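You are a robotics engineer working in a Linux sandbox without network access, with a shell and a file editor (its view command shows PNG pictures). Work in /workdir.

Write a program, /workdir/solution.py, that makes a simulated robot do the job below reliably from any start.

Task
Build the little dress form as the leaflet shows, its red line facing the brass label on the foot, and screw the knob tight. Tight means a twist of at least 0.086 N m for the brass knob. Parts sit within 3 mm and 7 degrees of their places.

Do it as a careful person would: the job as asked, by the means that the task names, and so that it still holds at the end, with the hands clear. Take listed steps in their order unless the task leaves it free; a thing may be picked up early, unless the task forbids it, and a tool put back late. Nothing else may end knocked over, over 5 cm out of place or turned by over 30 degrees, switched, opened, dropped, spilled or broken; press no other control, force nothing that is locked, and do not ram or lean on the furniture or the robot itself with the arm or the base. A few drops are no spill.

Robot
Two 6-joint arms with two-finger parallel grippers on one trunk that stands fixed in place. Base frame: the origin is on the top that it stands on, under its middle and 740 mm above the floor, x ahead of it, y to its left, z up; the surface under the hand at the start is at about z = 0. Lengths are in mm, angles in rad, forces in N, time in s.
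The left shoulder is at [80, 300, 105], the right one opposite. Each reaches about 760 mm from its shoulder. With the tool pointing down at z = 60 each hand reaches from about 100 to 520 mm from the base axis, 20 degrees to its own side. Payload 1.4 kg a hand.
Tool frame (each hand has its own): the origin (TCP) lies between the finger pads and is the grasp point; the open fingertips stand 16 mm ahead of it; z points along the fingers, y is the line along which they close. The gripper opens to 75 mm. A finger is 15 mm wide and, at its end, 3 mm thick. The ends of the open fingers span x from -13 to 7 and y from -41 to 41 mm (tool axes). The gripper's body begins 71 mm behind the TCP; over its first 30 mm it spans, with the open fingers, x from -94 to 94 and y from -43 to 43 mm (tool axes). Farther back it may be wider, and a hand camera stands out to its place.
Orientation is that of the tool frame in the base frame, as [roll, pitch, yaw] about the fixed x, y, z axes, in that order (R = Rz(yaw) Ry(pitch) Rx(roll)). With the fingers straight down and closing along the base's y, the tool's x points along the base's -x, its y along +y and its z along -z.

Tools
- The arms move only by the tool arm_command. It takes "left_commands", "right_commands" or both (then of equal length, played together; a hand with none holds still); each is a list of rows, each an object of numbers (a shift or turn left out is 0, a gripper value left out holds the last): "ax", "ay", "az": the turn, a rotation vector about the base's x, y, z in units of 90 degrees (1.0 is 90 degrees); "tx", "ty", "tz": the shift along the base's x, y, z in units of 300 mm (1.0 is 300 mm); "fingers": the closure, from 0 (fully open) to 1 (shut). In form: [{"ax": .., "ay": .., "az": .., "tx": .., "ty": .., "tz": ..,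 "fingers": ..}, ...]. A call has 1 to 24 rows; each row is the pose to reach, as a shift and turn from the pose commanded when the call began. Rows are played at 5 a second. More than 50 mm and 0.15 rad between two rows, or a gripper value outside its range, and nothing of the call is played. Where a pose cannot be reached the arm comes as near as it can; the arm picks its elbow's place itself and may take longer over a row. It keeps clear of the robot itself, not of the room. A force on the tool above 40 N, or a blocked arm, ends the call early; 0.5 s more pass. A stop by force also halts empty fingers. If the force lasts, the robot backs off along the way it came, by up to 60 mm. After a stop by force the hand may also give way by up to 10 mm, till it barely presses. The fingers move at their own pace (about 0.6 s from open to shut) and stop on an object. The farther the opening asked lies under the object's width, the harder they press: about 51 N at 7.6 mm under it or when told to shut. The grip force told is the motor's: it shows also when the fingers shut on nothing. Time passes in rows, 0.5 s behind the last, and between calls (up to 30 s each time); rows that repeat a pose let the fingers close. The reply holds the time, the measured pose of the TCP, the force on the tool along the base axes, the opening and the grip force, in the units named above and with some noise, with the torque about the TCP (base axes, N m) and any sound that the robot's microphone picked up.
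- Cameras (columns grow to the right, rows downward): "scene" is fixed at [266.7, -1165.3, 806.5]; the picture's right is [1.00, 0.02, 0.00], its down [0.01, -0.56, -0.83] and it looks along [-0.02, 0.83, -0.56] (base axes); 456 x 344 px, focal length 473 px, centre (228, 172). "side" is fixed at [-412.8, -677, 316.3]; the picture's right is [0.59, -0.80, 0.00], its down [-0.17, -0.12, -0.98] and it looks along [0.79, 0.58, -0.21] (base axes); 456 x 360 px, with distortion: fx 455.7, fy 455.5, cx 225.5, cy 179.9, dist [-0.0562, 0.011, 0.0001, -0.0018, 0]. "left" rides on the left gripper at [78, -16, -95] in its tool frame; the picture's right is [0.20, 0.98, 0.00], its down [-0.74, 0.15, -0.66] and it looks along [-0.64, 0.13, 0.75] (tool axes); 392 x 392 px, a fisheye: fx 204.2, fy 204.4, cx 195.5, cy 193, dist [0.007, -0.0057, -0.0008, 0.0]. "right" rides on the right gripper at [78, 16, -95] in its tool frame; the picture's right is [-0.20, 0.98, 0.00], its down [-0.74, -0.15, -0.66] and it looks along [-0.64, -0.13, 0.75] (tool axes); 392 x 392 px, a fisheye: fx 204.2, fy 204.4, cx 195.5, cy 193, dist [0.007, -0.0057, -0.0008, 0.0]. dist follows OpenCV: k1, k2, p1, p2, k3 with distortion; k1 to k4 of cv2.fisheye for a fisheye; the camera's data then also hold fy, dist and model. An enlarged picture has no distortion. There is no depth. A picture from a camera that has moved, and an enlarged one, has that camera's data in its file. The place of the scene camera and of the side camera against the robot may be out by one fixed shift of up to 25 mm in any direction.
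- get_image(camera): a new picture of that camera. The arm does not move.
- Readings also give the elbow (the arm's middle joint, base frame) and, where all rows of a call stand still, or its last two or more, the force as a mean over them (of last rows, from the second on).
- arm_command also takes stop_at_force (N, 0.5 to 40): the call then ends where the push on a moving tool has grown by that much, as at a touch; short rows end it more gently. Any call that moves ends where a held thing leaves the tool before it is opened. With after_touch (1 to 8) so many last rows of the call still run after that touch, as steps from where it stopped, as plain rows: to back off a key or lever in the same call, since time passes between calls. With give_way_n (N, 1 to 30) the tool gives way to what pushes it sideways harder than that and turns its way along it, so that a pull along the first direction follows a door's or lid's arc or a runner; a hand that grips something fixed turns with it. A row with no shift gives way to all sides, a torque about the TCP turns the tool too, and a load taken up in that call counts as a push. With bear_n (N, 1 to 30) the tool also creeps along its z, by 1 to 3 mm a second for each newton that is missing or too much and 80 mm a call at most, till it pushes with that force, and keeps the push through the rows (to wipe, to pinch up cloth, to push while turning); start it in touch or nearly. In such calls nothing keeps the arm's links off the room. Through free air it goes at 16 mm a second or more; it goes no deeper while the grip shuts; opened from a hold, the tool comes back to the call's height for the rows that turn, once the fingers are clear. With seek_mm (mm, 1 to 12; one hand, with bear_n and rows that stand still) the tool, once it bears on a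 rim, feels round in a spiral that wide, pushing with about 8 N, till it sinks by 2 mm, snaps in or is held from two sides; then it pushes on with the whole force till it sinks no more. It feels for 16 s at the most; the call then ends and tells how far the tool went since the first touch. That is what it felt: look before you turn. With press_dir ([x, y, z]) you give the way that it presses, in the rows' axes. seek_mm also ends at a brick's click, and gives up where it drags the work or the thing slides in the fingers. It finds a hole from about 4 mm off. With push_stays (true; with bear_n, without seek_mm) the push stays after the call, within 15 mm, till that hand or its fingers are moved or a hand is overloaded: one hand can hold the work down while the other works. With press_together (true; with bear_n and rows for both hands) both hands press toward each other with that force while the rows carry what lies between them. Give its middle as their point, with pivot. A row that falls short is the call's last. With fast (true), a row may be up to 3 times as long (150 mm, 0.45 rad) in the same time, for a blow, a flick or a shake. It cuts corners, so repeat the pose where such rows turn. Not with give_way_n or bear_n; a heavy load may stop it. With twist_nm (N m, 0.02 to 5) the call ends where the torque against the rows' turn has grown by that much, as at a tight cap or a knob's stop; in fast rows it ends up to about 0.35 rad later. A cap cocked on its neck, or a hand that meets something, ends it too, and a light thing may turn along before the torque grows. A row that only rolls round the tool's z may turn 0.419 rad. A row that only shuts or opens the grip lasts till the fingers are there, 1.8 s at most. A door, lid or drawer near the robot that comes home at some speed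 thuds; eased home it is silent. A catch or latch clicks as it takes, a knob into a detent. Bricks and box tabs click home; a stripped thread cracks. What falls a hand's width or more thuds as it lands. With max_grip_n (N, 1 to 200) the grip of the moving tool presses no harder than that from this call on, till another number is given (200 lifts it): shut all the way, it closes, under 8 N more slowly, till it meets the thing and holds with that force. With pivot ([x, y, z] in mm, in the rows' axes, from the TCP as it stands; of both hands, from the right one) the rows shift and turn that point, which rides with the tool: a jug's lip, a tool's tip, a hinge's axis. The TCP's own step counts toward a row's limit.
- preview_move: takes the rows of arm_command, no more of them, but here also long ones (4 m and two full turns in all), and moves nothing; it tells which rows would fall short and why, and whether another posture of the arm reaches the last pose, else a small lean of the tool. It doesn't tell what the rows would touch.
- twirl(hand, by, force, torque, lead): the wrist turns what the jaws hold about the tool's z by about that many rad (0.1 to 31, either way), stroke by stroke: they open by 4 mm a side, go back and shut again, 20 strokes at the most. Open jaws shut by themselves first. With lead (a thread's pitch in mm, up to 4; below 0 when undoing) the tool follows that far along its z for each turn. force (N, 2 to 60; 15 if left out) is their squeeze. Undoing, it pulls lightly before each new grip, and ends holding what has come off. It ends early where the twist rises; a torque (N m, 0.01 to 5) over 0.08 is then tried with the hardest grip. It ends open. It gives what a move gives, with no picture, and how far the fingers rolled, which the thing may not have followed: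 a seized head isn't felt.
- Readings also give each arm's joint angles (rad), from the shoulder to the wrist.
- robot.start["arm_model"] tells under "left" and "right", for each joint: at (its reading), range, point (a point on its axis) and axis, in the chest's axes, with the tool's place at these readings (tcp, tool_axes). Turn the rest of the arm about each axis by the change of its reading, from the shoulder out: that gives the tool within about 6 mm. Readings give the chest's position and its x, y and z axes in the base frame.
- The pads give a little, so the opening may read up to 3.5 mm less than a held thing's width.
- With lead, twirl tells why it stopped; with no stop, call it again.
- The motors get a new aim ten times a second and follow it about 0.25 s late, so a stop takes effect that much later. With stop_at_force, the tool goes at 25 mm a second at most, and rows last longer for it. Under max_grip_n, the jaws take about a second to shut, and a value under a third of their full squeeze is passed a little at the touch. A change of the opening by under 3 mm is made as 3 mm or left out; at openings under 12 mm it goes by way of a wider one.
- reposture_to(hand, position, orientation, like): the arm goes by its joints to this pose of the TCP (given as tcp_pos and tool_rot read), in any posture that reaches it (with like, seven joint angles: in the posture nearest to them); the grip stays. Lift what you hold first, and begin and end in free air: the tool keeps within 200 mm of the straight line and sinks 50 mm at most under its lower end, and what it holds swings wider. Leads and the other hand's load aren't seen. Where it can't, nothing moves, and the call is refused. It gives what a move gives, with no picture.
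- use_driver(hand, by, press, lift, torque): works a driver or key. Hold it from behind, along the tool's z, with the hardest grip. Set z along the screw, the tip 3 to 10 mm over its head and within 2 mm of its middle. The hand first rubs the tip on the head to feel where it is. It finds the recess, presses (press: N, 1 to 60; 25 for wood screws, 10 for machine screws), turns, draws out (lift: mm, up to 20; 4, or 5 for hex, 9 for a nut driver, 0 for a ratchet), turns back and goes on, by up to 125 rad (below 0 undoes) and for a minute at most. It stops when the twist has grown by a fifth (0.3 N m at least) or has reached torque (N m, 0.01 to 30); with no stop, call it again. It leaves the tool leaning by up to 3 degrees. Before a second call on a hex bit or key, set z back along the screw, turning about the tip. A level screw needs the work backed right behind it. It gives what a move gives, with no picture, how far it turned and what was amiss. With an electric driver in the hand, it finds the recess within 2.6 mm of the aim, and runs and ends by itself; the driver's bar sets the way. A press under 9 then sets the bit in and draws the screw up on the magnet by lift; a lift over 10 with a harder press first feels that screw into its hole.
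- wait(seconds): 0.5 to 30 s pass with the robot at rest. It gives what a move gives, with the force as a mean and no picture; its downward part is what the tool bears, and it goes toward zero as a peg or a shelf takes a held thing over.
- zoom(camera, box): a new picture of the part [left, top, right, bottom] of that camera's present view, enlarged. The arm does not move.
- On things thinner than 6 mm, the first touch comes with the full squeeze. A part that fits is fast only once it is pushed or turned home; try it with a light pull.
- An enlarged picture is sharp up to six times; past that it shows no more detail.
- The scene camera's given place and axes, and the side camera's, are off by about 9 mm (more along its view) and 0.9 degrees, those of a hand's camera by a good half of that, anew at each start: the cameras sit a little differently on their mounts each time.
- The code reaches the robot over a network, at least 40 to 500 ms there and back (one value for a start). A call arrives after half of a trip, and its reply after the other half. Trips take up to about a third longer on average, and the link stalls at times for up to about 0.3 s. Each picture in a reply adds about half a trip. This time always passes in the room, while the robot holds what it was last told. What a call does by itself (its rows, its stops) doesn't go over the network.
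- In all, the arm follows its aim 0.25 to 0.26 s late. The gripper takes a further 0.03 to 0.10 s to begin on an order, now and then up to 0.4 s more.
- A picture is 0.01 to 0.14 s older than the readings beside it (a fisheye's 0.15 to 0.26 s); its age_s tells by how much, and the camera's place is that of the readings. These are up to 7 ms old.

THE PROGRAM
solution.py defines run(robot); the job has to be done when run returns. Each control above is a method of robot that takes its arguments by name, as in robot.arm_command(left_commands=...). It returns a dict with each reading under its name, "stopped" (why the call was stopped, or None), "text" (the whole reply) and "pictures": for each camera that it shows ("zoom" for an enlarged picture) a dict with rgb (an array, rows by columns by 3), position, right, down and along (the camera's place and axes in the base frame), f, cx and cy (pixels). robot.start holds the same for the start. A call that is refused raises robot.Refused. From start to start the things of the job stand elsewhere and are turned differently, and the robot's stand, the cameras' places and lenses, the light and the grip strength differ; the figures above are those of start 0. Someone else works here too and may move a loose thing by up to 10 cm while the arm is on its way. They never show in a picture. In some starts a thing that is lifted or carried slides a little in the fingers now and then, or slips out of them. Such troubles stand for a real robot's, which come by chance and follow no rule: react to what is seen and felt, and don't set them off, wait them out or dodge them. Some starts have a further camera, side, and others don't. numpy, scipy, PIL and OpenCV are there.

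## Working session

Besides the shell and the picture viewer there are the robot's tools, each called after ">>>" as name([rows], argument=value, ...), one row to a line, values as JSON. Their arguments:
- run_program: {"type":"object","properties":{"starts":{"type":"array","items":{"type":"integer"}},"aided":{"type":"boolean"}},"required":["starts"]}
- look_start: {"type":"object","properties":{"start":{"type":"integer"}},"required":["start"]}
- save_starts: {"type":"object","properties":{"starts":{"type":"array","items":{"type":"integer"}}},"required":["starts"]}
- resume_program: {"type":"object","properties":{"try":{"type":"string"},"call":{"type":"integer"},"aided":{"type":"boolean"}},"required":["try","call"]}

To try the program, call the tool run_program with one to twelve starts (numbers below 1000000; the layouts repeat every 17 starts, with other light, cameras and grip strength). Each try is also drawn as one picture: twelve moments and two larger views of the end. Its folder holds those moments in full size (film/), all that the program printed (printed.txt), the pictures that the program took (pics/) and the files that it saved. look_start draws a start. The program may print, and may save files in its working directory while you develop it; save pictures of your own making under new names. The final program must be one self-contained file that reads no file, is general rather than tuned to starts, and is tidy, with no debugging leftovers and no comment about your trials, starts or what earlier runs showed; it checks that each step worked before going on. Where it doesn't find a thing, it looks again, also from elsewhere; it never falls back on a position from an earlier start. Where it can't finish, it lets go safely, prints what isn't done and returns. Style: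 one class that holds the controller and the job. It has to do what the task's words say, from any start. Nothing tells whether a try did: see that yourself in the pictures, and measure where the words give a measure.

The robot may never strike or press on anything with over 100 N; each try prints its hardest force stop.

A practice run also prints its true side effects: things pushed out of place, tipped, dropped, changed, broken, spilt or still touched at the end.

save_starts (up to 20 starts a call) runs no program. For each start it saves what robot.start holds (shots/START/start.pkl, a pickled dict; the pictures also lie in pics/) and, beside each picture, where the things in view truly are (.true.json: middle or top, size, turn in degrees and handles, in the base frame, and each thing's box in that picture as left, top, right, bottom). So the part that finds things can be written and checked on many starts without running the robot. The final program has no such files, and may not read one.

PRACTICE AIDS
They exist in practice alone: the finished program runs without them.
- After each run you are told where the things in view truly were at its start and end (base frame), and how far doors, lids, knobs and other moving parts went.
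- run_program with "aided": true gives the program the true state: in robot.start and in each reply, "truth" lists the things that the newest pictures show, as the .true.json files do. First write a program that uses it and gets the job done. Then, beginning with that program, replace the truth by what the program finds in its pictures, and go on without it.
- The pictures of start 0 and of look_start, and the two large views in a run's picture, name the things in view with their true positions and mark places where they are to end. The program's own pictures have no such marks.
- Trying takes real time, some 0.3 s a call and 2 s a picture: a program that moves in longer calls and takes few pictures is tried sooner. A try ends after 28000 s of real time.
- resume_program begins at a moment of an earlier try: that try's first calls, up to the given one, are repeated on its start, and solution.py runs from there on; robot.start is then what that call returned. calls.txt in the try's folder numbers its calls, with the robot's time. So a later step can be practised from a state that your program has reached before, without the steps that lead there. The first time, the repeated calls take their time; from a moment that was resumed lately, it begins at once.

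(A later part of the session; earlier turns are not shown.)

>>> run_program(starts=[123,124,125,126,127,128,129,130,131,132,133,134], aided=true)

```text
start 123: the program ran to its end; ended at 2221 s after 1653 calls; force stops 0; side effects: none; picture: runs/073_start123/film.png
truly, at the start (base frame, mm): iron foot middle [407.0, 90.0, 42.0], turned 19.0 degrees; felt ring middle [147.0, 117.0, 9.0], turned -154.0 degrees; turned sleeve middle [151.0, 285.0, 18.0], turned 150.0 degrees; oval plate middle [277.0, -310.0, 11.0], turned -59.0 degrees; seat section middle [306.0, 466.0, 18.0], turned -7.0 degrees; hip section middle [422.0, -250.0, 19.0], turned 178.0 degrees; waist section middle [314.0, 335.0, 18.0], turned 41.0 degrees; midriff section middle [267.0, -198.0, 18.0], turned 110.0 degrees; bust section middle [255.0, 191.0, 20.0], turned -88.0 degrees; shoulder section middle [281.0, -68.0, 36.0], turned -16.0 degrees; neck section middle [236.0, 18.0, 9.0], turned 104.0 degrees; neck disc middle [121.0, 450.0, 5.0], turned 112.0 degrees; brass knob middle [181.0, -111.0, 11.0], turned -153.0 degrees; leaflet middle [613.0, 392.0, 133.0], turned -88.0 degrees; figure card middle [625.0, -128.0, 120.0], turned -90.0 degrees
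truly, at the end (base frame, mm): iron foot middle [408.0, 90.0, 42.0], turned 19.0 degrees; felt ring middle [408.0, 90.0, 29.0], turned 167.0 degrees; turned sleeve middle [407.0, 90.0, 56.0], turned -161.0 degrees; oval plate middle [407.0, 90.0, 85.0], turned 21.0 degrees; seat section middle [406.0, 92.0, 104.0], turned 21.0 degrees; hip section middle [406.0, 92.0, 131.0], turned 19.0 degrees; waist section middle [407.0, 91.0, 158.0], turned 18.0 degrees; midriff section middle [407.0, 90.0, 184.0], turned 18.0 degrees; bust section middle [408.0, 88.0, 212.0], turned 20.0 degrees; shoulder section middle [407.0, 89.0, 258.0], turned 19.0 degrees; neck section middle [407.0, 91.0, 262.0], turned 140.0 degrees; neck disc middle [406.0, 90.0, 276.0], turned -164.0 degrees; brass knob middle [407.0, 91.0, 295.0], turned -147.0 degrees

start 124: the program ran to its end; ended at 2139 s after 1447 calls; force stops 0; side effects: none; picture: runs/073_start124/film.png
truly, at the start (base frame, mm): iron foot middle [440.0, -38.0, 42.0], turned -46.0 degrees; felt ring middle [194.0, -282.0, 9.0], turned -102.0 degrees; turned sleeve middle [135.0, 182.0, 18.0], turned -23.0 degrees; oval plate middle [159.0, -116.0, 11.0], turned -134.0 degrees; seat section middle [299.0, 393.0, 18.0], turned 83.0 degrees; hip section middle [601.0, -390.0, 19.0], turned -168.0 degrees; waist section middle [445.0, 163.0, 18.0], turned -65.0 degrees; midriff section middle [429.0, -223.0, 18.0], turned 180.0 degrees; bust section middle [330.0, 254.0, 20.0], turned -43.0 degrees; shoulder section middle [244.0, 116.0, 36.0], turned -145.0 degrees; neck section middle [279.0, -73.0, 9.0], turned -85.0 degrees; neck disc middle [332.0, 134.0, 5.0], turned 148.0 degrees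; brass knob middle [481.0, -310.0, 11.0], turned 143.0 degrees; leaflet middle [649.0, 311.0, 133.0], turned -91.0 degrees; figure card middle [654.0, -206.0, 120.0], turned -91.0 degrees
truly, at the end (base frame, mm): iron foot middle [440.0, -38.0, 42.0], turned -46.0 degrees; felt ring middle [441.0, -38.0, 29.0], turned -31.0 degrees; turned sleeve middle [440.0, -38.0, 56.0], turned -57.0 degrees; oval plate middle [440.0, -38.0, 85.0], turned -46.0 degrees; seat section middle [442.0, -37.0, 104.0], turned -46.0 degrees; hip section middle [442.0, -37.0, 131.0], turned -46.0 degrees; waist section middle [441.0, -38.0, 158.0], turned -47.0 degrees; midriff section middle [440.0, -40.0, 184.0], turned -47.0 degrees; bust section middle [438.0, -41.0, 212.0], turned -47.0 degrees; shoulder section middle [314.0, 120.0, 19.0], turned 42.0 degrees; neck section middle [319.0, 115.0, 18.0], turned 59.0 degrees; neck disc middle [328.0, 104.0, 15.0], turned -111.0 degrees; brass knob middle [343.0, 88.0, 11.0], turned -178.0 degrees
NOT DONE the knob cannot be put on the stack

start 125: the program ran to its end; ended at 2214 s after 1295 calls; force stops 0; side effects: none; picture: runs/073_start125/film.png
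truly, at the start (base frame, mm): iron foot middle [185.0, 157.0, 42.0], turned -109.0 degrees; felt ring middle [450.0, -308.0, 9.0], turned 133.0 degrees; turned sleeve middle [338.0, 217.0, 18.0], turned -93.0 degrees; oval plate middle [404.0, 91.0, 11.0], turned 40.0 degrees; seat section middle [486.0, 369.0, 18.0], turned 82.0 degrees; hip section middle [411.0, -23.0, 19.0], turned 135.0 degrees; waist section middle [564.0, 42.0, 18.0], turned 160.0 degrees; midriff section middle [333.0, -195.0, 18.0], turned 159.0 degrees; bust section middle [415.0, 519.0, 20.0], turned -153.0 degrees; shoulder section middle [166.0, -152.0, 36.0], turned -78.0 degrees; neck section middle [314.0, 66.0, 9.0], turned -23.0 degrees; neck disc middle [206.0, 315.0, 5.0], turned 23.0 degrees; brass knob middle [385.0, 236.0, 11.0], turned 5.0 degrees; leaflet middle [661.0, 441.0, 133.0], turned -90.0 degrees; figure card middle [668.0, -138.0, 120.0], turned -93.0 degrees
truly, at the end (base frame, mm): iron foot middle [185.0, 157.0, 42.0], turned -109.0 degrees; felt ring middle [185.0, 158.0, 29.0], turned -147.0 degrees; turned sleeve middle [186.0, 158.0, 56.0], turned -84.0 degrees; oval plate middle [185.0, 158.0, 85.0], turned 71.0 degrees; seat section middle [187.0, 157.0, 104.0], turned -110.0 degrees; hip section middle [187.0, 157.0, 131.0], turned -112.0 degrees; waist section middle [186.0, 157.0, 158.0], turned -111.0 degrees; midriff section middle [183.0, 158.0, 184.0], turned -111.0 degrees; bust section middle [182.0, 159.0, 212.0], turned -110.0 degrees; shoulder section middle [182.0, 159.0, 258.0], turned -108.0 degrees; neck section middle [185.0, 159.0, 262.0], turned 21.0 degrees; neck disc middle [184.0, 158.0, 276.0], turned 40.0 degrees; brass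 knob middle [184.0, 158.0, 295.0], turned -141.0 degrees

start 126: the program ran to its end; ended at 472 s after 323 calls; force stops 0; side effects: none; picture: runs/073_start126/film.png
truly, at the start (base frame, mm): iron foot middle [379.0, 25.0, 42.0], turned 87.0 degrees; felt ring middle [518.0, 48.0, 9.0], turned -86.0 degrees; turned sleeve middle [196.0, 271.0, 18.0], turned 68.0 degrees; oval plate middle [227.0, -35.0, 11.0], turned 61.0 degrees; seat section middle [502.0, 158.0, 18.0], turned 81.0 degrees; hip section middle [451.0, -325.0, 19.0], turned 23.0 degrees; waist section middle [236.0, 106.0, 18.0], turned -147.0 degrees; midriff section middle [81.0, -141.0, 18.0], turned -165.0 degrees; bust section middle [336.0, 485.0, 20.0], turned -116.0 degrees; shoulder section middle [357.0, -220.0, 36.0], turned -91.0 degrees; neck section middle [428.0, 244.0, 9.0], turned -142.0 degrees; neck disc middle [364.0, 206.0, 5.0], turned -179.0 degrees; brass knob middle [460.0, -110.0, 11.0], turned -17.0 degrees; leaflet middle [654.0, 346.0, 133.0], turned -91.0 degrees; figure card middle [640.0, -158.0, 120.0], turned -88.0 degrees
truly, at the end (base frame, mm): iron foot middle [379.0, 25.0, 42.0], turned 87.0 degrees; felt ring middle [379.0, 24.0, 29.0], turned -90.0 degrees; turned sleeve middle [379.0, 25.0, 56.0], turned 26.0 degrees; oval plate middle [379.0, 25.0, 85.0], turned 87.0 degrees; seat section middle [502.0, 158.0, 18.0], turned 81.0 degrees; hip section middle [451.0, -325.0, 19.0], turned 23.0 degrees; waist section middle [236.0, 106.0, 18.0], turned -147.0 degrees; midriff section middle [81.0, -141.0, 18.0], turned -165.0 degrees; bust section middle [336.0, 485.0, 20.0], turned -116.0 degrees; shoulder section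 middle [357.0, -220.0, 36.0], turned -91.0 degrees; neck section middle [428.0, 244.0, 9.0], turned -142.0 degrees; neck disc middle [364.0, 206.0, 5.0], turned -179.0 degrees; brass knob middle [460.0, -110.0, 11.0], turned -17.0 degrees
NOT DONE the seat cannot be put on the stack

start 127: the program ran to its end; ended at 2325 s after 1293 calls; force stops 0; side effects: none; picture: runs/073_start127/film.png
truly, at the start (base frame, mm): iron foot middle [401.0, 4.0, 42.0], turned -15.0 degrees; felt ring middle [181.0, 41.0, 9.0], turned 29.0 degrees; turned sleeve middle [143.0, 381.0, 18.0], turned 102.0 degrees; oval plate middle [293.0, -266.0, 11.0], turned 88.0 degrees; seat section middle [447.0, 481.0, 18.0], turned -51.0 degrees; hip section middle [445.0, -144.0, 19.0], turned -36.0 degrees; waist section middle [472.0, 236.0, 18.0], turned -173.0 degrees; midriff section middle [205.0, -212.0, 18.0], turned -100.0 degrees; bust section middle [575.0, 90.0, 20.0], turned -172.0 degrees; shoulder section middle [236.0, 183.0, 36.0], turned -178.0 degrees; neck section middle [342.0, 401.0, 9.0], turned -161.0 degrees; neck disc middle [252.0, 468.0, 5.0], turned -81.0 degrees; brass knob middle [317.0, 193.0, 11.0], turned 154.0 degrees; leaflet middle [644.0, 445.0, 133.0], turned -92.0 degrees; figure card middle [662.0, -143.0, 120.0], turned -93.0 degrees
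truly, at the end (base frame, mm): iron foot middle [401.0, 4.0, 42.0], turned -16.0 degrees; felt ring middle [402.0, 4.0, 29.0], turned 13.0 degrees; turned sleeve middle [402.0, 4.0, 56.0], turned -33.0 degrees; oval plate middle [401.0, 5.0, 85.0], turned -16.0 degrees; seat section middle [402.0, 7.0, 104.0], turned -16.0 degrees; hip section middle [402.0, 7.0, 131.0], turned -18.0 degrees; waist section middle [401.0, 6.0, 158.0], turned -18.0 degrees; midriff section middle [400.0, 4.0, 184.0], turned -17.0 degrees; bust section middle [400.0, 2.0, 212.0], turned -16.0 degrees; shoulder section middle [401.0, 3.0, 258.0], turned -16.0 degrees; neck section middle [401.0, 4.0, 262.0], turned 127.0 degrees; neck disc middle [401.0, 4.0, 276.0], turned -119.0 degrees; brass knob middle [401.0, 5.0, 295.0], turned 115.0 degrees

start 128: the program ran to its end; ended at 2095 s after 1315 calls; force stops 0; side effects: none; picture: runs/073_start128/film.png
truly, at the start (base frame, mm): iron foot middle [318.0, -103.0, 42.0], turned 5.0 degrees; felt ring middle [149.0, -372.0, 9.0], turned -1.0 degrees; turned sleeve middle [430.0, -61.0, 18.0], turned 61.0 degrees; oval plate middle [453.0, -164.0, 11.0], turned -78.0 degrees; seat section middle [344.0, 318.0, 18.0], turned 79.0 degrees; hip section middle [502.0, -285.0, 19.0], turned 102.0 degrees; waist section middle [342.0, 209.0, 18.0], turned 164.0 degrees; midriff section middle [420.0, -469.0, 18.0], turned 27.0 degrees; bust section middle [119.0, 146.0, 20.0], turned 149.0 degrees; shoulder section middle [379.0, -303.0, 36.0], turned -97.0 degrees; neck section middle [161.0, -55.0, 9.0], turned 106.0 degrees; neck disc middle [330.0, 34.0, 5.0], turned 172.0 degrees; brass knob middle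 [393.0, 107.0, 11.0], turned -86.0 degrees; leaflet middle [653.0, 226.0, 133.0], turned -90.0 degrees; figure card middle [658.0, -186.0, 120.0], turned -86.0 degrees
truly, at the end (base frame, mm): iron foot middle [318.0, -103.0, 42.0], turned 5.0 degrees; felt ring middle [319.0, -103.0, 29.0], turned 102.0 degrees; turned sleeve middle [319.0, -102.0, 56.0], turned 51.0 degrees; oval plate middle [319.0, -102.0, 85.0], turned -174.0 degrees; seat section middle [318.0, -101.0, 104.0], turned 7.0 degrees; hip section middle [318.0, -101.0, 131.0], turned 5.0 degrees; waist section middle [318.0, -102.0, 158.0], turned 5.0 degrees; midriff section middle [318.0, -103.0, 184.0], turned 4.0 degrees; bust section middle [319.0, -105.0, 212.0], turned 5.0 degrees; shoulder section middle [319.0, -104.0, 258.0], turned 5.0 degrees; neck section middle [320.0, -102.0, 262.0], turned 53.0 degrees; neck disc middle [319.0, -103.0, 276.0], turned -155.0 degrees; brass knob middle [319.0, -102.0, 295.0], turned 104.0 degrees

start 129: the program ran to its end; ended at 2326 s after 1290 calls; force stops 0; side effects: none; picture: runs/073_start129/film.png
truly, at the start (base frame, mm): iron foot middle [134.0, 128.0, 42.0], turned -157.0 degrees; felt ring middle [330.0, -180.0, 9.0], turned -92.0 degrees; turned sleeve middle [267.0, 74.0, 18.0], turned -105.0 degrees; oval plate middle [372.0, -41.0, 11.0], turned -35.0 degrees; seat section middle [244.0, 582.0, 18.0], turned -34.0 degrees; hip section middle [438.0, -158.0, 19.0], turned -77.0 degrees; waist section middle [273.0, 269.0, 18.0], turned -77.0 degrees; midriff section middle [342.0, 110.0, 18.0], turned 116.0 degrees; bust section middle [421.0, 450.0, 20.0], turned 180.0 degrees; shoulder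 section middle [182.0, -29.0, 36.0], turned -55.0 degrees; neck section middle [424.0, 114.0, 9.0], turned -75.0 degrees; neck disc middle [160.0, 255.0, 5.0], turned -74.0 degrees; brass knob middle [482.0, 83.0, 11.0], turned -145.0 degrees; leaflet middle [609.0, 470.0, 133.0], turned -90.0 degrees; figure card middle [620.0, -58.0, 120.0], turned -90.0 degrees
truly, at the end (base frame, mm): iron foot middle [134.0, 128.0, 42.0], turned -158.0 degrees; felt ring middle [134.0, 128.0, 29.0], turned -33.0 degrees; turned sleeve middle [134.0, 128.0, 56.0], turned -99.0 degrees; oval plate middle [134.0, 128.0, 85.0], turned 26.0 degrees; seat section middle [135.0, 126.0, 104.0], turned -154.0 degrees; hip section middle [135.0, 126.0, 131.0], turned -156.0 degrees; waist section middle [135.0, 127.0, 158.0], turned -155.0 degrees; midriff section middle [134.0, 128.0, 184.0], turned -156.0 degrees; bust section middle [133.0, 131.0, 212.0], turned -157.0 degrees; shoulder section middle [133.0, 130.0, 258.0], turned -157.0 degrees; neck section middle [133.0, 128.0, 262.0], turned -109.0 degrees; neck disc middle [134.0, 127.0, 276.0], turned -48.0 degrees; brass knob middle [134.0, 128.0, 295.0], turned -99.0 degrees

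start 130: the program ran to its end; ended at 2117 s after 1408 calls; force stops 0; side effects: none; picture: runs/073_start130/film.png
truly, at the start (base frame, mm): iron foot middle [325.0, -13.0, 42.0], turned -88.0 degrees; felt ring middle [316.0, -376.0, 9.0], turned 156.0 degrees; turned sleeve middle [148.0, 212.0, 18.0], turned 122.0 degrees; oval plate middle [409.0, -238.0, 11.0], turned 86.0 degrees; seat section middle [267.0, 452.0, 18.0], turned 150.0 degrees; hip section middle [307.0, -169.0, 19.0], turned -179.0 degrees; waist section middle [186.0, 117.0, 18.0], turned 145.0 degrees; midriff section middle [519.0, -9.0, 18.0], turned -143.0 degrees; bust section middle [424.0, 309.0, 20.0], turned -79.0 degrees; shoulder section middle [182.0, -77.0, 36.0], turned 91.0 degrees; neck section middle [339.0, 255.0, 9.0], turned 159.0 degrees; neck disc middle [382.0, 82.0, 5.0], turned -5.0 degrees; brass knob middle [430.0, 150.0, 11.0], turned -17.0 degrees; figure card middle [550.0, -241.0, 120.0], turned -90.0 degrees; leaflet middle [579.0, 297.0, 133.0], turned -88.0 degrees
truly, at the end (base frame, mm): iron foot middle [325.0, -13.0, 42.0], turned -88.0 degrees; felt ring middle [325.0, -13.0, 29.0], turned -148.0 degrees; turned sleeve middle [324.0, -14.0, 56.0], turned 76.0 degrees; oval plate middle [324.0, -14.0, 85.0], turned 91.0 degrees; seat section middle [326.0, -14.0, 104.0], turned -90.0 degrees; hip section middle [326.0, -14.0, 131.0], turned -92.0 degrees; waist section middle [325.0, -14.0, 158.0], turned -91.0 degrees; midriff section middle [323.0, -14.0, 184.0], turned -90.0 degrees; bust section middle [321.0, -14.0, 212.0], turned -88.0 degrees; shoulder section middle [322.0, -14.0, 258.0], turned -88.0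 degrees; neck section middle [325.0, -14.0, 262.0], turned 142.0 degrees; neck disc middle [324.0, -14.0, 276.0], turned 32.0 degrees; brass knob middle [324.0, -14.0, 295.0], turned 44.0 degrees

start 131: the program ran to its end; ended at 2355 s after 1304 calls; force stops 0; side effects: none; picture: runs/073_start131/film.png
truly, at the start (base frame, mm): iron foot middle [184.0, -38.0, 42.0], turned 40.0 degrees; felt ring middle [399.0, -31.0, 9.0], turned 1.0 degrees; turned sleeve middle [241.0, 135.0, 18.0], turned 38.0 degrees; oval plate middle [31.0, -118.0, 11.0], turned 101.0 degrees; seat section middle [241.0, 423.0, 18.0], turned -95.0 degrees; hip section middle [177.0, -370.0, 19.0], turned 145.0 degrees; waist section middle [340.0, 207.0, 18.0], turned -132.0 degrees; midriff section middle [362.0, -274.0, 18.0], turned 52.0 degrees; bust section middle [335.0, 328.0, 20.0], turned -118.0 degrees; shoulder section middle [204.0, -184.0, 36.0], turned 9.0 degrees; neck section middle [105.0, 144.0, 9.0], turned -83.0 degrees; neck disc middle [334.0, 96.0, 5.0], turned 69.0 degrees; brass knob middle [386.0, -115.0, 11.0], turned 68.0 degrees; leaflet middle [559.0, 320.0, 133.0], turned -90.0 degrees; figure card middle [567.0, -195.0, 120.0], turned -92.0 degrees
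truly, at the end (base frame, mm): iron foot middle [184.0, -38.0, 42.0], turned 40.0 degrees; felt ring middle [185.0, -38.0, 29.0], turned -27.0 degrees; turned sleeve middle [185.0, -39.0, 56.0], turned 6.0 degrees; oval plate middle [184.0, -38.0, 85.0], turned 40.0 degrees; seat section middle [183.0, -36.0, 104.0], turned 41.0 degrees; hip section middle [183.0, -36.0, 131.0], turned 39.0 degrees; waist section middle [183.0, -37.0, 158.0], turned 39.0 degrees; midriff section middle [184.0, -38.0, 184.0], turned 39.0 degrees; bust section middle [186.0, -39.0, 212.0], turned 39.0 degrees; shoulder section middle [185.0, -39.0, 258.0], turned 39.0 degrees; neck section middle [184.0, -37.0, 262.0], turned -120.0 degrees; neck disc middle [183.0, -37.0, 276.0], turned 105.0 degrees; brass knob middle [183.0, -37.0, 295.0], turned 109.0 degrees

start 132: the program ran to its end; ended at 2019 s after 1457 calls; force stops 0; side effects: none; picture: runs/073_start132/film.png
truly, at the start (base frame, mm): iron foot middle [298.0, 233.0, 42.0], turned -90.0 degrees; felt ring middle [233.0, 15.0, 9.0], turned -71.0 degrees; turned sleeve middle [459.0, 181.0, 18.0], turned 88.0 degrees; oval plate middle [402.0, 84.0, 11.0], turned 103.0 degrees; seat section middle [361.0, 446.0, 18.0], turned -113.0 degrees; hip section middle [132.0, 43.0, 19.0], turned 32.0 degrees; waist section middle [483.0, 303.0, 18.0], turned 51.0 degrees; midriff section middle [260.0, -226.0, 18.0], turned -131.0 degrees; bust section middle [482.0, 444.0, 20.0], turned -92.0 degrees; shoulder section middle [487.0, -88.0, 36.0], turned 2.0 degrees; neck section middle [309.0, 338.0, 9.0], turned 100.0 degrees; neck disc middle [198.0, 313.0, 5.0], turned 162.0 degrees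; brass knob middle [510.0, 85.0, 11.0], turned 115.0 degrees; leaflet middle [659.0, 420.0, 133.0], turned -90.0 degrees; figure card middle [668.0, -142.0, 120.0], turned -93.0 degrees
truly, at the end (base frame, mm): iron foot middle [298.0, 233.0, 42.0], turned -90.0 degrees; felt ring middle [298.0, 233.0, 29.0], turned -16.0 degrees; turned sleeve middle [298.0, 232.0, 56.0], turned 94.0 degrees; oval plate middle [297.0, 233.0, 85.0], turned 91.0 degrees; seat section middle [299.0, 232.0, 104.0], turned -90.0 degrees; hip section middle [299.0, 232.0, 131.0], turned -92.0 degrees; waist section middle [298.0, 232.0, 158.0], turned -92.0 degrees; midriff section middle [296.0, 232.0, 184.0], turned -91.0 degrees; bust section middle [294.0, 232.0, 212.0], turned -89.0 degrees; shoulder section middle [295.0, 232.0, 258.0], turned -90.0 degrees; neck section middle [297.0, 232.0, 262.0], turned 143.0 degrees; neck disc middle [297.0, 232.0, 276.0], turned 159.0 degrees; brass knob middle [297.0, 233.0, 295.0], turned 130.0 degrees

start 133: the program ran to its end; ended at 2238 s after 1396 calls; force stops 0; side effects: none; picture: runs/073_start133/film.png
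truly, at the start (base frame, mm): iron foot middle [392.0, 109.0, 42.0], turned 81.0 degrees; felt ring middle [175.0, 79.0, 9.0], turned -136.0 degrees; turned sleeve middle [479.0, -9.0, 18.0], turned -49.0 degrees; oval plate middle [259.0, -217.0, 11.0], turned -134.0 degrees; seat section middle [387.0, 436.0, 18.0], turned 118.0 degrees; hip section middle [403.0, -275.0, 19.0], turned -78.0 degrees; waist section middle [204.0, 191.0, 18.0], turned 70.0 degrees; midriff section middle [464.0, -88.0, 18.0], turned 176.0 degrees; bust section middle [268.0, 364.0, 20.0], turned -109.0 degrees; shoulder section middle [294.0, -47.0, 36.0], turned -25.0 degrees; neck section middle [424.0, 230.0, 9.0], turned 68.0 degrees; neck disc middle [410.0, 319.0, 5.0], turned -122.0 degrees; brass knob middle [523.0, 221.0, 11.0], turned -39.0 degrees; leaflet middle [571.0, 523.0, 133.0], turned -89.0 degrees; figure card middle [634.0, -91.0, 120.0], turned -91.0 degrees
truly, at the end (base frame, mm): iron foot middle [392.0, 109.0, 42.0], turned 81.0 degrees; felt ring middle [392.0, 110.0, 29.0], turned -163.0 degrees; turned sleeve middle [392.0, 109.0, 56.0], turned -29.0 degrees; oval plate middle [392.0, 109.0, 85.0], turned -98.0 degrees; seat section middle [389.0, 109.0, 104.0], turned 82.0 degrees; hip section middle [389.0, 109.0, 131.0], turned 80.0 degrees; waist section middle [390.0, 109.0, 158.0], turned 79.0 degrees; midriff section middle [392.0, 109.0, 184.0], turned 79.0 degrees; bust section middle [393.0, 108.0, 212.0], turned 80.0 degrees; shoulder section middle [393.0, 109.0, 258.0], turned 80.0 degrees; neck section middle [391.0, 109.0, 262.0], turned 55.0 degrees; neck disc middle [391.0, 108.0, 276.0], turned -97.0 degrees; brass knob middle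 [391.0, 109.0, 295.0], turned -158.0 degrees

start 134: the program ran to its end; ended at 2269 s after 1354 calls; force stops 0; side effects: none; picture: runs/073_start134/film.png
truly, at the start (base frame, mm): iron foot middle [274.0, 119.0, 42.0], turned -2.0 degrees; felt ring middle [117.0, 68.0, 9.0], turned 39.0 degrees; turned sleeve middle [452.0, 278.0, 18.0], turned 31.0 degrees; oval plate middle [446.0, -287.0, 11.0], turned -118.0 degrees; seat section middle [336.0, 309.0, 18.0], turned -57.0 degrees; hip section middle [301.0, -14.0, 19.0], turned -163.0 degrees; waist section middle [424.0, -26.0, 18.0], turned -179.0 degrees; midriff section middle [229.0, -156.0, 18.0], turned 15.0 degrees; bust section middle [408.0, 437.0, 20.0], turned -94.0 degrees; shoulder section middle [217.0, -359.0, 36.0], turned 6.0 degrees; neck section middle [205.0, 13.0, 9.0], turned 135.0 degrees; neck disc middle [439.0, 129.0, 5.0], turned -165.0 degrees; brass knob middle [329.0, -89.0, 11.0], turned -165.0 degrees; leaflet middle [605.0, 363.0, 133.0], turned -90.0 degrees; figure card middle [611.0, -60.0, 120.0], turned -86.0 degrees
truly, at the end (base frame, mm): iron foot middle [274.0, 118.0, 42.0], turned -2.0 degrees; felt ring middle [274.0, 119.0, 29.0], turned 19.0 degrees; turned sleeve middle [274.0, 119.0, 56.0], turned -4.0 degrees; oval plate middle [274.0, 119.0, 85.0], turned 178.0 degrees; seat section middle [274.0, 121.0, 104.0], turned -1.0 degrees; hip section middle [274.0, 121.0, 131.0], turned -3.0 degrees; waist section middle [274.0, 120.0, 158.0], turned -1.0 degrees; midriff section middle [274.0, 118.0, 184.0], turned -3.0 degrees; bust section middle [274.0, 116.0, 212.0], turned -2.0 degrees; shoulder section middle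 [275.0, 117.0, 258.0], turned -2.0 degrees; neck section middle [275.0, 120.0, 262.0], turned 167.0 degrees; neck disc middle [275.0, 119.0, 276.0], turned -58.0 degrees; brass knob middle [275.0, 119.0, 295.0], turned -131.0 degrees
```

```bash
cd /workdir && ./sm 073
```

```text
== 123:   2221 end #1653 cpu 147 |  SOUND x1, STOPPED x4, lose disc x1, lose seat x1, lower! x5, move! x2, rock x1, still_held! x2,
 inspect twists [ 1.8  1.4 -0.7 -1.2 -0.9  0.3 -0.3] [-0.69  0.3 ] max 0.8 knob 194 true [-1.27  1.38] max 1.9 yaws [2, 2, 0, -1, -1, 1, 0]
== 124:   2139 end #1447 cpu 259 |  NOT DONE the knob cannot be put on the stack x1, align! x1, confirm! x21, lose knob x26, lose ring x1, pick! x27, put_aside x1,
== 125:   2213 end #1295 cpu 115 |  STOPPED x3, lose seat x1, move! x1, pick! x1, rock x1, route! x1, still_held! x1, take_view! x6,
 inspect twists [-0.2 -1.4 -3.3 -2.6 -2.9 -1.7  0.1] [ 0.44 -0.95] max 1.2 knob 327 true [-0.95 -1.49] max 1.8 yaws [0, -1, -3, -2, -2, -1, 1]
== 126:    472 end #323 cpu 84 |  NOT DONE the seat cannot be put on the stack x1, lose seat x16,
== 127:   2325 end #1293 cpu 114 |  move! x1, rock x1, route! x1,
 inspect twists [-0.3 -0.6 -2.5 -2.5 -1.  -0.4 -0.5] [-0.01 -0.21] max 0.5 knob 131 true [0.28 1.04] max 1.2 yaws [0, 0, -2, -2, -1, 0, 0]
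== 128:   2095 end #1315 cpu 110 |  STOPPED x5, move! x2, rock x1, route! x2,
 inspect twists [1.9 2.4 0.3 0.2 0.1 0.  0.1] [ 0.61 -0.15] max 0.6 knob 99 true [0.91 0.92] max 1.4 yaws [1, 2, 0, 0, -1, 0, 0]
== 129:   2326 end #1290 cpu 113 |  STOPPED x3, lose waist x1, move! x1, pick! x1, rock x1, route! x1, take_view! x6,
 inspect twists [3.1 3.6 1.2 1.5 0.4 0.2 0.1] [0.23 0.11] max 0.7 knob 58 true [ 0.14 -0.23] max 1.0 yaws [4, 4, 2, 3, 2, 1, 1]
== 130:   2117 end #1408 cpu 144 |  STOPPED x3, lose knob x1, lose seat x1, lower! x1, move! x1, pick! x1, rock x2, still_held! x2,
 inspect twists [-0.6 -1.5 -3.5 -2.4 -1.2  0.5  0.6] [ 0.64 -0.29] max 0.8 knob 132 true [ 0.89 -1.03] max 1.5 yaws [-1, -2, -4, -3, -2, 0, 0]
== 131:   2355 end #1304 cpu 110 |  STOPPED x1, rock x2,
 inspect twists [ 0.8  1.3 -0.6 -0.4 -0.3  0.3 -0.1] [-1.18  0.52] max 1.3 knob 70 true [0.16 0.59] max 1.2 yaws [0, 1, -1, -1, -1, -1, -1]
== 132:   2019 end #1457 cpu 122 |  rock x1,
 inspect twists [ 0.1 -0.2 -2.3 -2.2 -0.5  0.4  0.1] [ 1.05 -0.68] max 1.7 knob 220 true [ 1. -1.] max 1.5 yaws [1, 0, -2, -2, -1, 1, 0]
== 133:   2238 end #1396 cpu 128 |  SOUND x1, STOPPED x4, lose disc x2, lose waist x1, move! x1, pick! x2, rock x1, still_held! x3,
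 inspect twists [ 1.1  1.1 -1.  -0.7 -1.  -0.8 -0.1] [-0.57  0.99] max 1.3 knob 122 true [0.19 1.01] max 1.8 yaws [1, 1, -1, -2, -2, -1, -1]
== 134:   2268 end #1354 cpu 115 |  STOPPED x5, lose shoulder x1, move! x1, rock x1, still_held! x1,
 inspect twists [ 0.3  0.8 -1.2  1.  -0.6  0.2 -0.2] [0.15 0.1 ] max 0.6 knob 231 true [1.03 1.04] max 1.5 yaws [0, 1, -1, 1, -1, 0, 0]
```

```bash
cd /workdir && awk '/plan knob/{f=1} f' runs/073_start124/log.txt | cut -c1-190 | head -70
```

```text
  1046 plan knob #750 [ 468.69 -301.69   10.69] right tilt 99 w 22 score 0.64 stack False
  1046 pick knob #750
  1052  arrive left [-3.58 -2.11  7.18]
        p223 r knob 0.86
        p224 r knob 0.92
        p225 r knob 0.87
  1067  gap 21.4 28.1
       p226 r knob 0.90
  1068 put_on knob #763
        p227 r
        p228 r knob 0.94
        p229 r knob 0.95 shou 0.93 knob 0.96 stud 1.00
        p230 l knob 1.00 shou 1.00 knob 0.99 stud 0.97
  1083  watch True [ 0.84 -0.58 30.52 -1.45 -0.31 -0.11] F [0.1, -0.7, 0.2] 
  1088  press (2, 2)  3.7 [-0.39  0.14 13.53  0.    0.    0.25] F [0.3, 0.4, -0.2]
        p231 r knob 0.98 shou 0.85 knob 0.97
        p232 l knob 0.98 shou 0.91 knob 0.99 stud 0.69
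  1088  watch True [-0.33 -0.4  13.71 -0.45 -0.21  0.3 ] F [0.3, 0.4, -0.2] 
  1090  press (3, 2)  6.6 [-0.11 -0.2   7.15 -0.37 -0.44  0.2 ] F [0.6, -0.2, 1.0]
  1091  press (2, 2)  0.7 [-0.11  0.06  6.52  0.32 -0.56  0.25] F [-0.5, -0.8, 1.4]
        p233 r !knob 0.65
        p234 l shou 1.00 knob 0.87
  1095  seated False [-0.31 -0.15  5.92  0.57  3.19  0.44]
  1095 plan knob #784 [439.35 -37.15 287.34] left tilt 69 w 22 score 0.99 stack False
  1095 pick knob #784
  1100  arrive right [-3.32  3.37  7.46]
        p235 l knob 0.95
        p236 l knob 0.82
        p237 l knob 0.95
  1114  gap 20.8 26.5
       p238 l knob 0.96
  1115 put_on knob #797
  1117  arrive left [ 0.19  2.13 -7.19]
        p239 l
        p240 l knob 0.96
        p241 l knob 0.95 !shou 0.09 knob 0.97 !stud 0.00
        p242 r knob 1.00 ?shou 0.16 knob 1.00 !stud 0.00
  1122  watch False [-0.57  0.59 38.1  -0.11  0.38  0.46] F [0.8, 0.2, -1.4] 
        p243 l knob 0.98
        p244 l knob 0.94 !shou 0.23 knob 0.93 !stud 0.00
        p245 r knob 1.00 ?shou 0.19 knob 1.00 !stud 0.00
  1122  watch False [-0.57  0.58 38.12 -0.31  0.13  1.71] F [0.8, 0.2, -1.4] 
  1122  align FAILED knob
  1126 put_aside knob #808
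  1130  arrive right [-0.28  4.72  9.38]
  1130  set_down knob #809
         p246 l foot 1.00
         p247 l knob 0.93
  1140   press (4, 2)  0.1 [-169.72   15.29 -257.4    12.5    93.51  -55.61] F [0.0, -0.4, 3.0]
  1144 plan knob #818 [330.   102.6   10.71] left tilt 108 w 22 score 0.61 stack False
  1144 pick knob #818
  1146  arrive right [ 2.84 -5.71 -5.59]
        p248 l foot 0.93 !knob 0.47
        p249 l !knob 0.31
  1152  TRUE knob  [330.   102.6   10.71] ([343.0, 88.0, 11.0], -178.0, 'tilt', 103)
  1152  lose knob #825
        p250 l <knob 345,87 q0.55 t0L>
       p251 l <knob 327,162 q0.35 t89L>
       p252 l <knob 267,117 q0.35 t89>
  1152 pick FAILED knob
  1160 arrive left [-2.84 -4.9   5.23]
       p253 r
       p254 r <knob 348,84 q0.91 t89L>
  1168 plan knob #834 [334.07 101.15  13.7 ] left tilt 123 w 22 score 0.51 table [317.4 270. ]
  1168 pick knob #834
  1178  arrive right [0.32 2.49 7.41]
        p255 l foot 0.93 knob 0.63
        p256 l !knob 0.51
        p257 l !knob 0.51
  1186  TRUE knob  [333.87 101.97  13.07] ([343.0, 88.0, 11.0], -178.0, 'tilt', 103)
```

```bash
cd /workdir && grep map_table runs/073_start126/log.txt;  grep map_table runs/069_start109/log.txt; awk '/examine seat/{f=1} f' runs/073_start126/log.txt | cut -c1-190 | head -20
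```

```text
    71  map_table 726 [[376, -753, -696], [376, -699, -645], [559, -300, -204], [556, -207, -114], [553, -117, -24], [481, 135, 234], [553, 231, 330], [550, 327, 426], [550, 423, 519], [550, 516, 612], [610, 609, 705]]
    76  map_table 723 [[376, -753, -681], [553, -309, -213], [550, -216, -123], [547, -126, -33], [547, 126, 228], [556, 225, 327], [556, 324, 426], [553, 423, 525], [553, 522, 624], [616, 621, 723]]
   248 examine seat #198
   254  arrive right [-5.15  4.82  4.12]
   258  arrive left [-2.81  1.33 -8.38]
        p081 l seat 0.98
   258  front seat 1 sq 0.94 d 172 [] [] [0.01 0.02] [15 15]
   258 plan seat #203 [505.38 158.29  -0.03] None None None
   258 TRUE seat  [505.38 158.29  -0.03] ([502.0, 158.0, 18.0], 81.0, 'tilt', 0)
   258 lose seat #204
   263 arrive left [ 2.68 -0.73  9.53]
       p082 l disc 1.00 neck 0.98
       p083 l <seat 501,141 q0.88 t0>
   267 examine seat #209
   269  arrive right [-2.86  4.59  5.7 ]
        p084 l seat 0.98
   274  front seat 1 sq 0.92 d 159 [] [] [0.02 0.01] [15 15]
   274 plan seat #212 [505.85 158.43  -0.  ] None None None
   274 TRUE seat  [505.85 158.43  -0.  ] ([502.0, 158.0, 18.0], 81.0, 'tilt', 0)
   274 lose seat #213
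       p085 l foot 0.81 wais 0.84 neck 0.99 disc 1.00 knob 0.90
       p086 l <seat 504,174 q0.91 t0>
```

```bash
cd /workdir && ls src && wc -l src/*.py && cat src/h_job.py
```

```text
a_head.py
b_math.py
c_shape.py
d_core.py
e_plan.py
f_find.py
g_handle.py
h_job.py
z_run.py
   145 src/a_head.py
   162 src/b_math.py
   254 src/c_shape.py
   388 src/d_core.py
   365 src/e_plan.py
   235 src/f_find.py
   333 src/g_handle.py
   221 src/h_job.py
     4 src/z_run.py
  2107 total

    # ------------------------------------------------------------ screwing the knob

    def long_stroke(self, whim):
        """The hand, and its tool's poses against the upright knob, for a long clockwise swing round it.

        Without a whim it is the longest.
        """
        strokes = []
        for hand in SIDES:
            for tilt in (80, 70, 90):
                tools = at(z=KNOB_GRIP) @ pointing(np.arange(180, -180, -5) * DEG, tilt * DEG) @ at(z=-9)
                able = self.rate(hand, self.at_knob(tools), [-5, 5], KNOB_GAP, near=ORDER[-4:-1], moved='knob') > 0.5
                strokes += [(hand, tools[first:last]) for first, last in runs_of(able) if last - first > 11]
        require(strokes, 'neither hand can turn the knob')
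        hand, tools = max(strokes, key=lambda stroke: len(stroke[1]) * np.exp(whim * self.random.normal()))
        spare = max(2, (len(tools) - 19) // 2)
        return hand, tools[spare:-spare]

    def at_knob(self, tools):
        """Tool poses in the base frame, from poses against the upright knob."""
        return at(*self.poses['knob'][:3, 3]) @ tools

    def swing(self, hand, tools, pace=30, **options):
        """Moves a tool through poses that are given against the knob."""
        return self.follow(hand, list(self.angles_to(hand, self.at_knob(tools))), pace, **options)

    def knob_gap(self, hand):
        """Measures the top of the stack; returns the gap under the knob, which is infinite if it is not seen."""
        for spread in (0.5, 2, 5):
            self.doubt('shoulder', [spread, spread, spread / 10, 0.004, 0.004, 0.03])
            for name in ORDER[-3:]:
                self.doubt(name, [0.2, 0.2, spread / (1 if name == 'knob' else 10), 0.002, 0.002, 0])
            if all(self.look_at(hand, ORDER[-3:])[1:]):
                return self.misplacement('knob')[2] - self.misplacement('disc')[2]
        return np.inf

    def go_to_knob(self, hand, tool):
        """Brings the open jaws around the knob."""
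        self.regain(hand)
        self.set_jaws(hand, KNOB_GAP)
        return (self.reach_for(hand, self.at_knob(tool)) and self.knob_gap(hand) < 10
                and self.glide(hand, self.at_knob(tool)))

    def grip_knob(self, hand, tool, force):
        """Centres the jaws on the knob and closes them; they open again if they meet anything else."""
        for allowed in np.linspace(1, 1.4, 10):
            if self.knob_gap(hand) > 10:
                break
            miss = (inverse(self.at_knob(tool)) @ self.tool(hand)[0])[:3, 3]
            if np.abs(miss / [2.5, 1.2, 2.2]).max() < allowed:
                self.set_jaws(hand, 0, force)
                if abs(self.gap(hand) - GRIP['knob'][2]) < 2.5:
                    return True
                self.set_jaws(hand, KNOB_GAP)
            self.swing(hand, tool[None], 4)
        return False

    def screw(self, hand, tools):
        """Turns the knob stroke by stroke; true once it is down on the disc and resists the twist."""
        torques, resisted, middle = [0.05] * 5, 0, len(tools) // 2
        for _ in range(900 // len(tools)):
            if not (self.swing(hand, tools[middle::-1], 45) and self.grip_knob(hand, tools[0], 30)):
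                return False
            twist = 0
            for reached in range(2, len(tools), 2):
                turned = self.swing(hand, at(z=-reached / 72) @ tools[reached - 1:reached + 1], learn=0.3)
                torques.append(self.reading[hand + '_wrist_torque'][2])
                twist = max(twist, turned * (min(torques[-2:]) - np.median(torques)))
                if twist > FIRM or not turned:
                    reached = max(0, reached - 3)  # takes the strain off the arm and the stack
                    self.swing(hand, tools[reached:reached + 3][::-1], learn=0)
                    break
            self.set_jaws(hand, KNOB_GAP)
            resisted += 3 if self.knob_gap(hand) < 1.2 and twist > FIRM else int(twist > TIGHT)
            self.swing(hand, tools[np.linspace(reached, middle, 5).astype(int)], 45)
            if resisted >= 3:
                return True
        return False

    def inspect(self):
        """Measures the whole stack from two sides; returns each keyed part's shift and turn against the foot."""
        foot, sights = self.poses['foot'], []
        points = (foot @ at(z=[10, 120, 230]))[:, :3, 3]
        heights = {name: self.misplacement(name)[2] * (name == 'knob') for name in ORDER[3:]}

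        def shows_turns(toward):
            x, y = unit(toward[:, :2] @ foot[:2, :2]).T
            return (np.abs(x * y) * 2 + (y < -0.4) - np.abs(toward[:, 2] - 0.35) + toward @ whim
                    - sum(3 * (toward @ sight) ** 2 for sight in sights))

        for attempt, hand in enumerate(list(SIDES) * 4):
            whim = 0.3 * (attempt // 2) * self.random.normal(size=3)
            if len(sights) < 2 and self.take_view(hand, points, (5, 50), (220, 420), shows_turns):
                if not sights:
                    self.doubt('foot', on_table(foot, 1, 0.04))
                    for name, height in heights.items():
                        self.expect_seated(name, ON_POST if name == 'plate' else ON_TENON, height)
                seen = self.look_at(hand, ['foot'])
                for names in (KEYED[:3], KEYED[3:5], KEYED[5:]):
                    seen += self.look_at(hand, names, fine=True)
                if seen[0] and seen.count(True) >= len(KEYED):
                    sights.append(unit(self.tool(hand, True)[0][:3, 3] - points[1]))
            self.park(hand)
        require(sights, 'the stack cannot be seen for its check')
        plate, frames = self.misplacement('plate'), inverse(self.poses['plate']) @ [self.poses[n] for n in KEYED]
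        return plate[:2] + frames[:, :2, 3], plate[5] + yaw_of(frames)

    def rock(self, hand, tool, shift, turn):
        """Screwing shifts and twists the stack by the play of its tenons; rocking it less and less takes that out."""
        if not self.grip_knob(hand, tool, 10):
            return
        centred = at(*self.poses['foot'][:2, :2] @ -shift)
        stops = np.array([turn, 13 * DEG, -9 * DEG, 4.5 * DEG, 0]) - turn
        for first, last in zip(stops, stops[1:]):
            self.swing(hand, centred @ at(yaw=np.linspace(first, last, 8)[1:]) @ tool, learn=0)
        self.set_jaws(hand, KNOB_GAP)
        self.swing(hand, centred @ at(yaw=np.linspace(stops[-1], 0, 5)) @ tool)

    def finish(self):
        """Screws the knob tight and brings the sections in line, with a check of the stack before and after each."""
        tight = False
        for attempt, allowed in enumerate(np.linspace(0.58, 0.95, 12)):
            for hand in SIDES:
                self.park(hand)
            shifts, turns = self.inspect()
            if tight and max(np.hypot(*shifts.T).max() / OFF_PLACE, np.abs(turns).max() / OFF_LINE) < allowed:
                return
            hand, tools = self.long_stroke(0.15 * (attempt - tight))
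            if self.go_to_knob(hand, tools[len(tools) // 2]):
                if tight:
                    self.rock(hand, tools[len(tools) // 2], shifts[-1], turns[-1])
                else:
                    tight = self.screw(hand, tools)
                self.back_off(hand)
        raise Unfinished('the sections are not in line' if tight else 'the knob does not get tight')

    # ------------------------------------------------------------ the job

    def crowding(self, name):
        """The parts of later steps that lie close to a part."""
        return [later for later in ORDER[len(self.built) + 1:]
                if np.hypot(*(self.poses[later] - self.poses[name])[:2, 3]) < ELBOW_ROOM]

    def shut_off(self):
        """The parts that the hands would hardly get at in their turn, as the stack grows in the way."""
        poses, found = self.poses, []
        self.poses = dict(poses)
        for name in ORDER[len(self.built):]:
            grasps, frame = self.grasps(name), poses[name][None]
            if all(self.rate_grasps(hand, name, frame, grasps.tools, grasps.widths)[0].max() < 0.2 for hand in SIDES):
                found.append(name)
            self.poses[name] = self.seat(name)[0]
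        self.poses = poses
        return found

    def choose(self, name, make_room):
        """The plan to follow now: for a part that would be in the way or shut off later, or else for the one due."""
        early = self.crowding('foot') + (self.shut_off() if name == 'plate' else []) if make_room else []
        plans = []
        for plan in filter(None, map(self.plan, early + [name] + self.crowding(name))):
            if plan.score > 0.05:
                return plan
            plans += [plan] * (plan.name == name)
        return plans[0] if plans else None

    def advance(self, name, make_room):
        """Does the next step toward having a part on the stack, whatever became of the step before."""
        self.find_missing()
        if self.holder:
            return self.put_aside(*self.holder)
        if self.seated(name):
            return self.built.append(name)
        if name in self.unread:
            return self.examine(name)
        plan = self.choose(name, make_room)
        if not plan:
            return self.lose(name)  # it may not lie as it is thought to
        if not self.pick(plan.name, plan):
            return
        if plan.way == 'stack':
            self.put_on(name)
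        elif plan.way == 'table':
            self.set_down(plan.name, plan.place)
        else:
            self.hand_over(name)

    def build(self):
        """Stacks the parts in the leaflet's order and screws the knob tight."""
        if not self.poses:
            self.survey()
        steps = dict.fromkeys(ORDER, 0)
        while len(self.built) < len(ORDER):
            name = ORDER[len(self.built)]
            steps[name] += 1
            require(steps[name] < 30, f'the {name} cannot be put on the stack')
            if steps[name] % 7 == 0 and name in self.poses and name not in self.holder and not self.seated(name):
                self.lose(name)  # what keeps failing may not lie as it is thought to
            self.advance(name, steps[name] < 6)
        self.finish()

    def withdraw(self):
        """Sets down whatever is still held, and takes both hands out of the way."""
        for name in list(self.holder) * 4:
            if name in self.holder:
                self.put_aside(name)
        for hand in SIDES:
            if hand not in self.holder.values():
                self.set_jaws(hand, opening(self.gap(hand)))
                if self.clearance(hand, self.arms[hand].angles[None], self.gap(hand))[0] < 20:
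                    self.back_off(hand)
                self.park(hand)

    def work(self):
        """Does the job; whatever stops it is told, and the hands let go and withdraw all the same."""
        for step in (self.build, self.withdraw):
            try:
                step()
            except Exception as trouble:
                left = [name for name in ORDER if name not in self.built]
                print(f'Not done: {trouble}.', f'Not on the stack: {", ".join(left)}.' if left else '')
```

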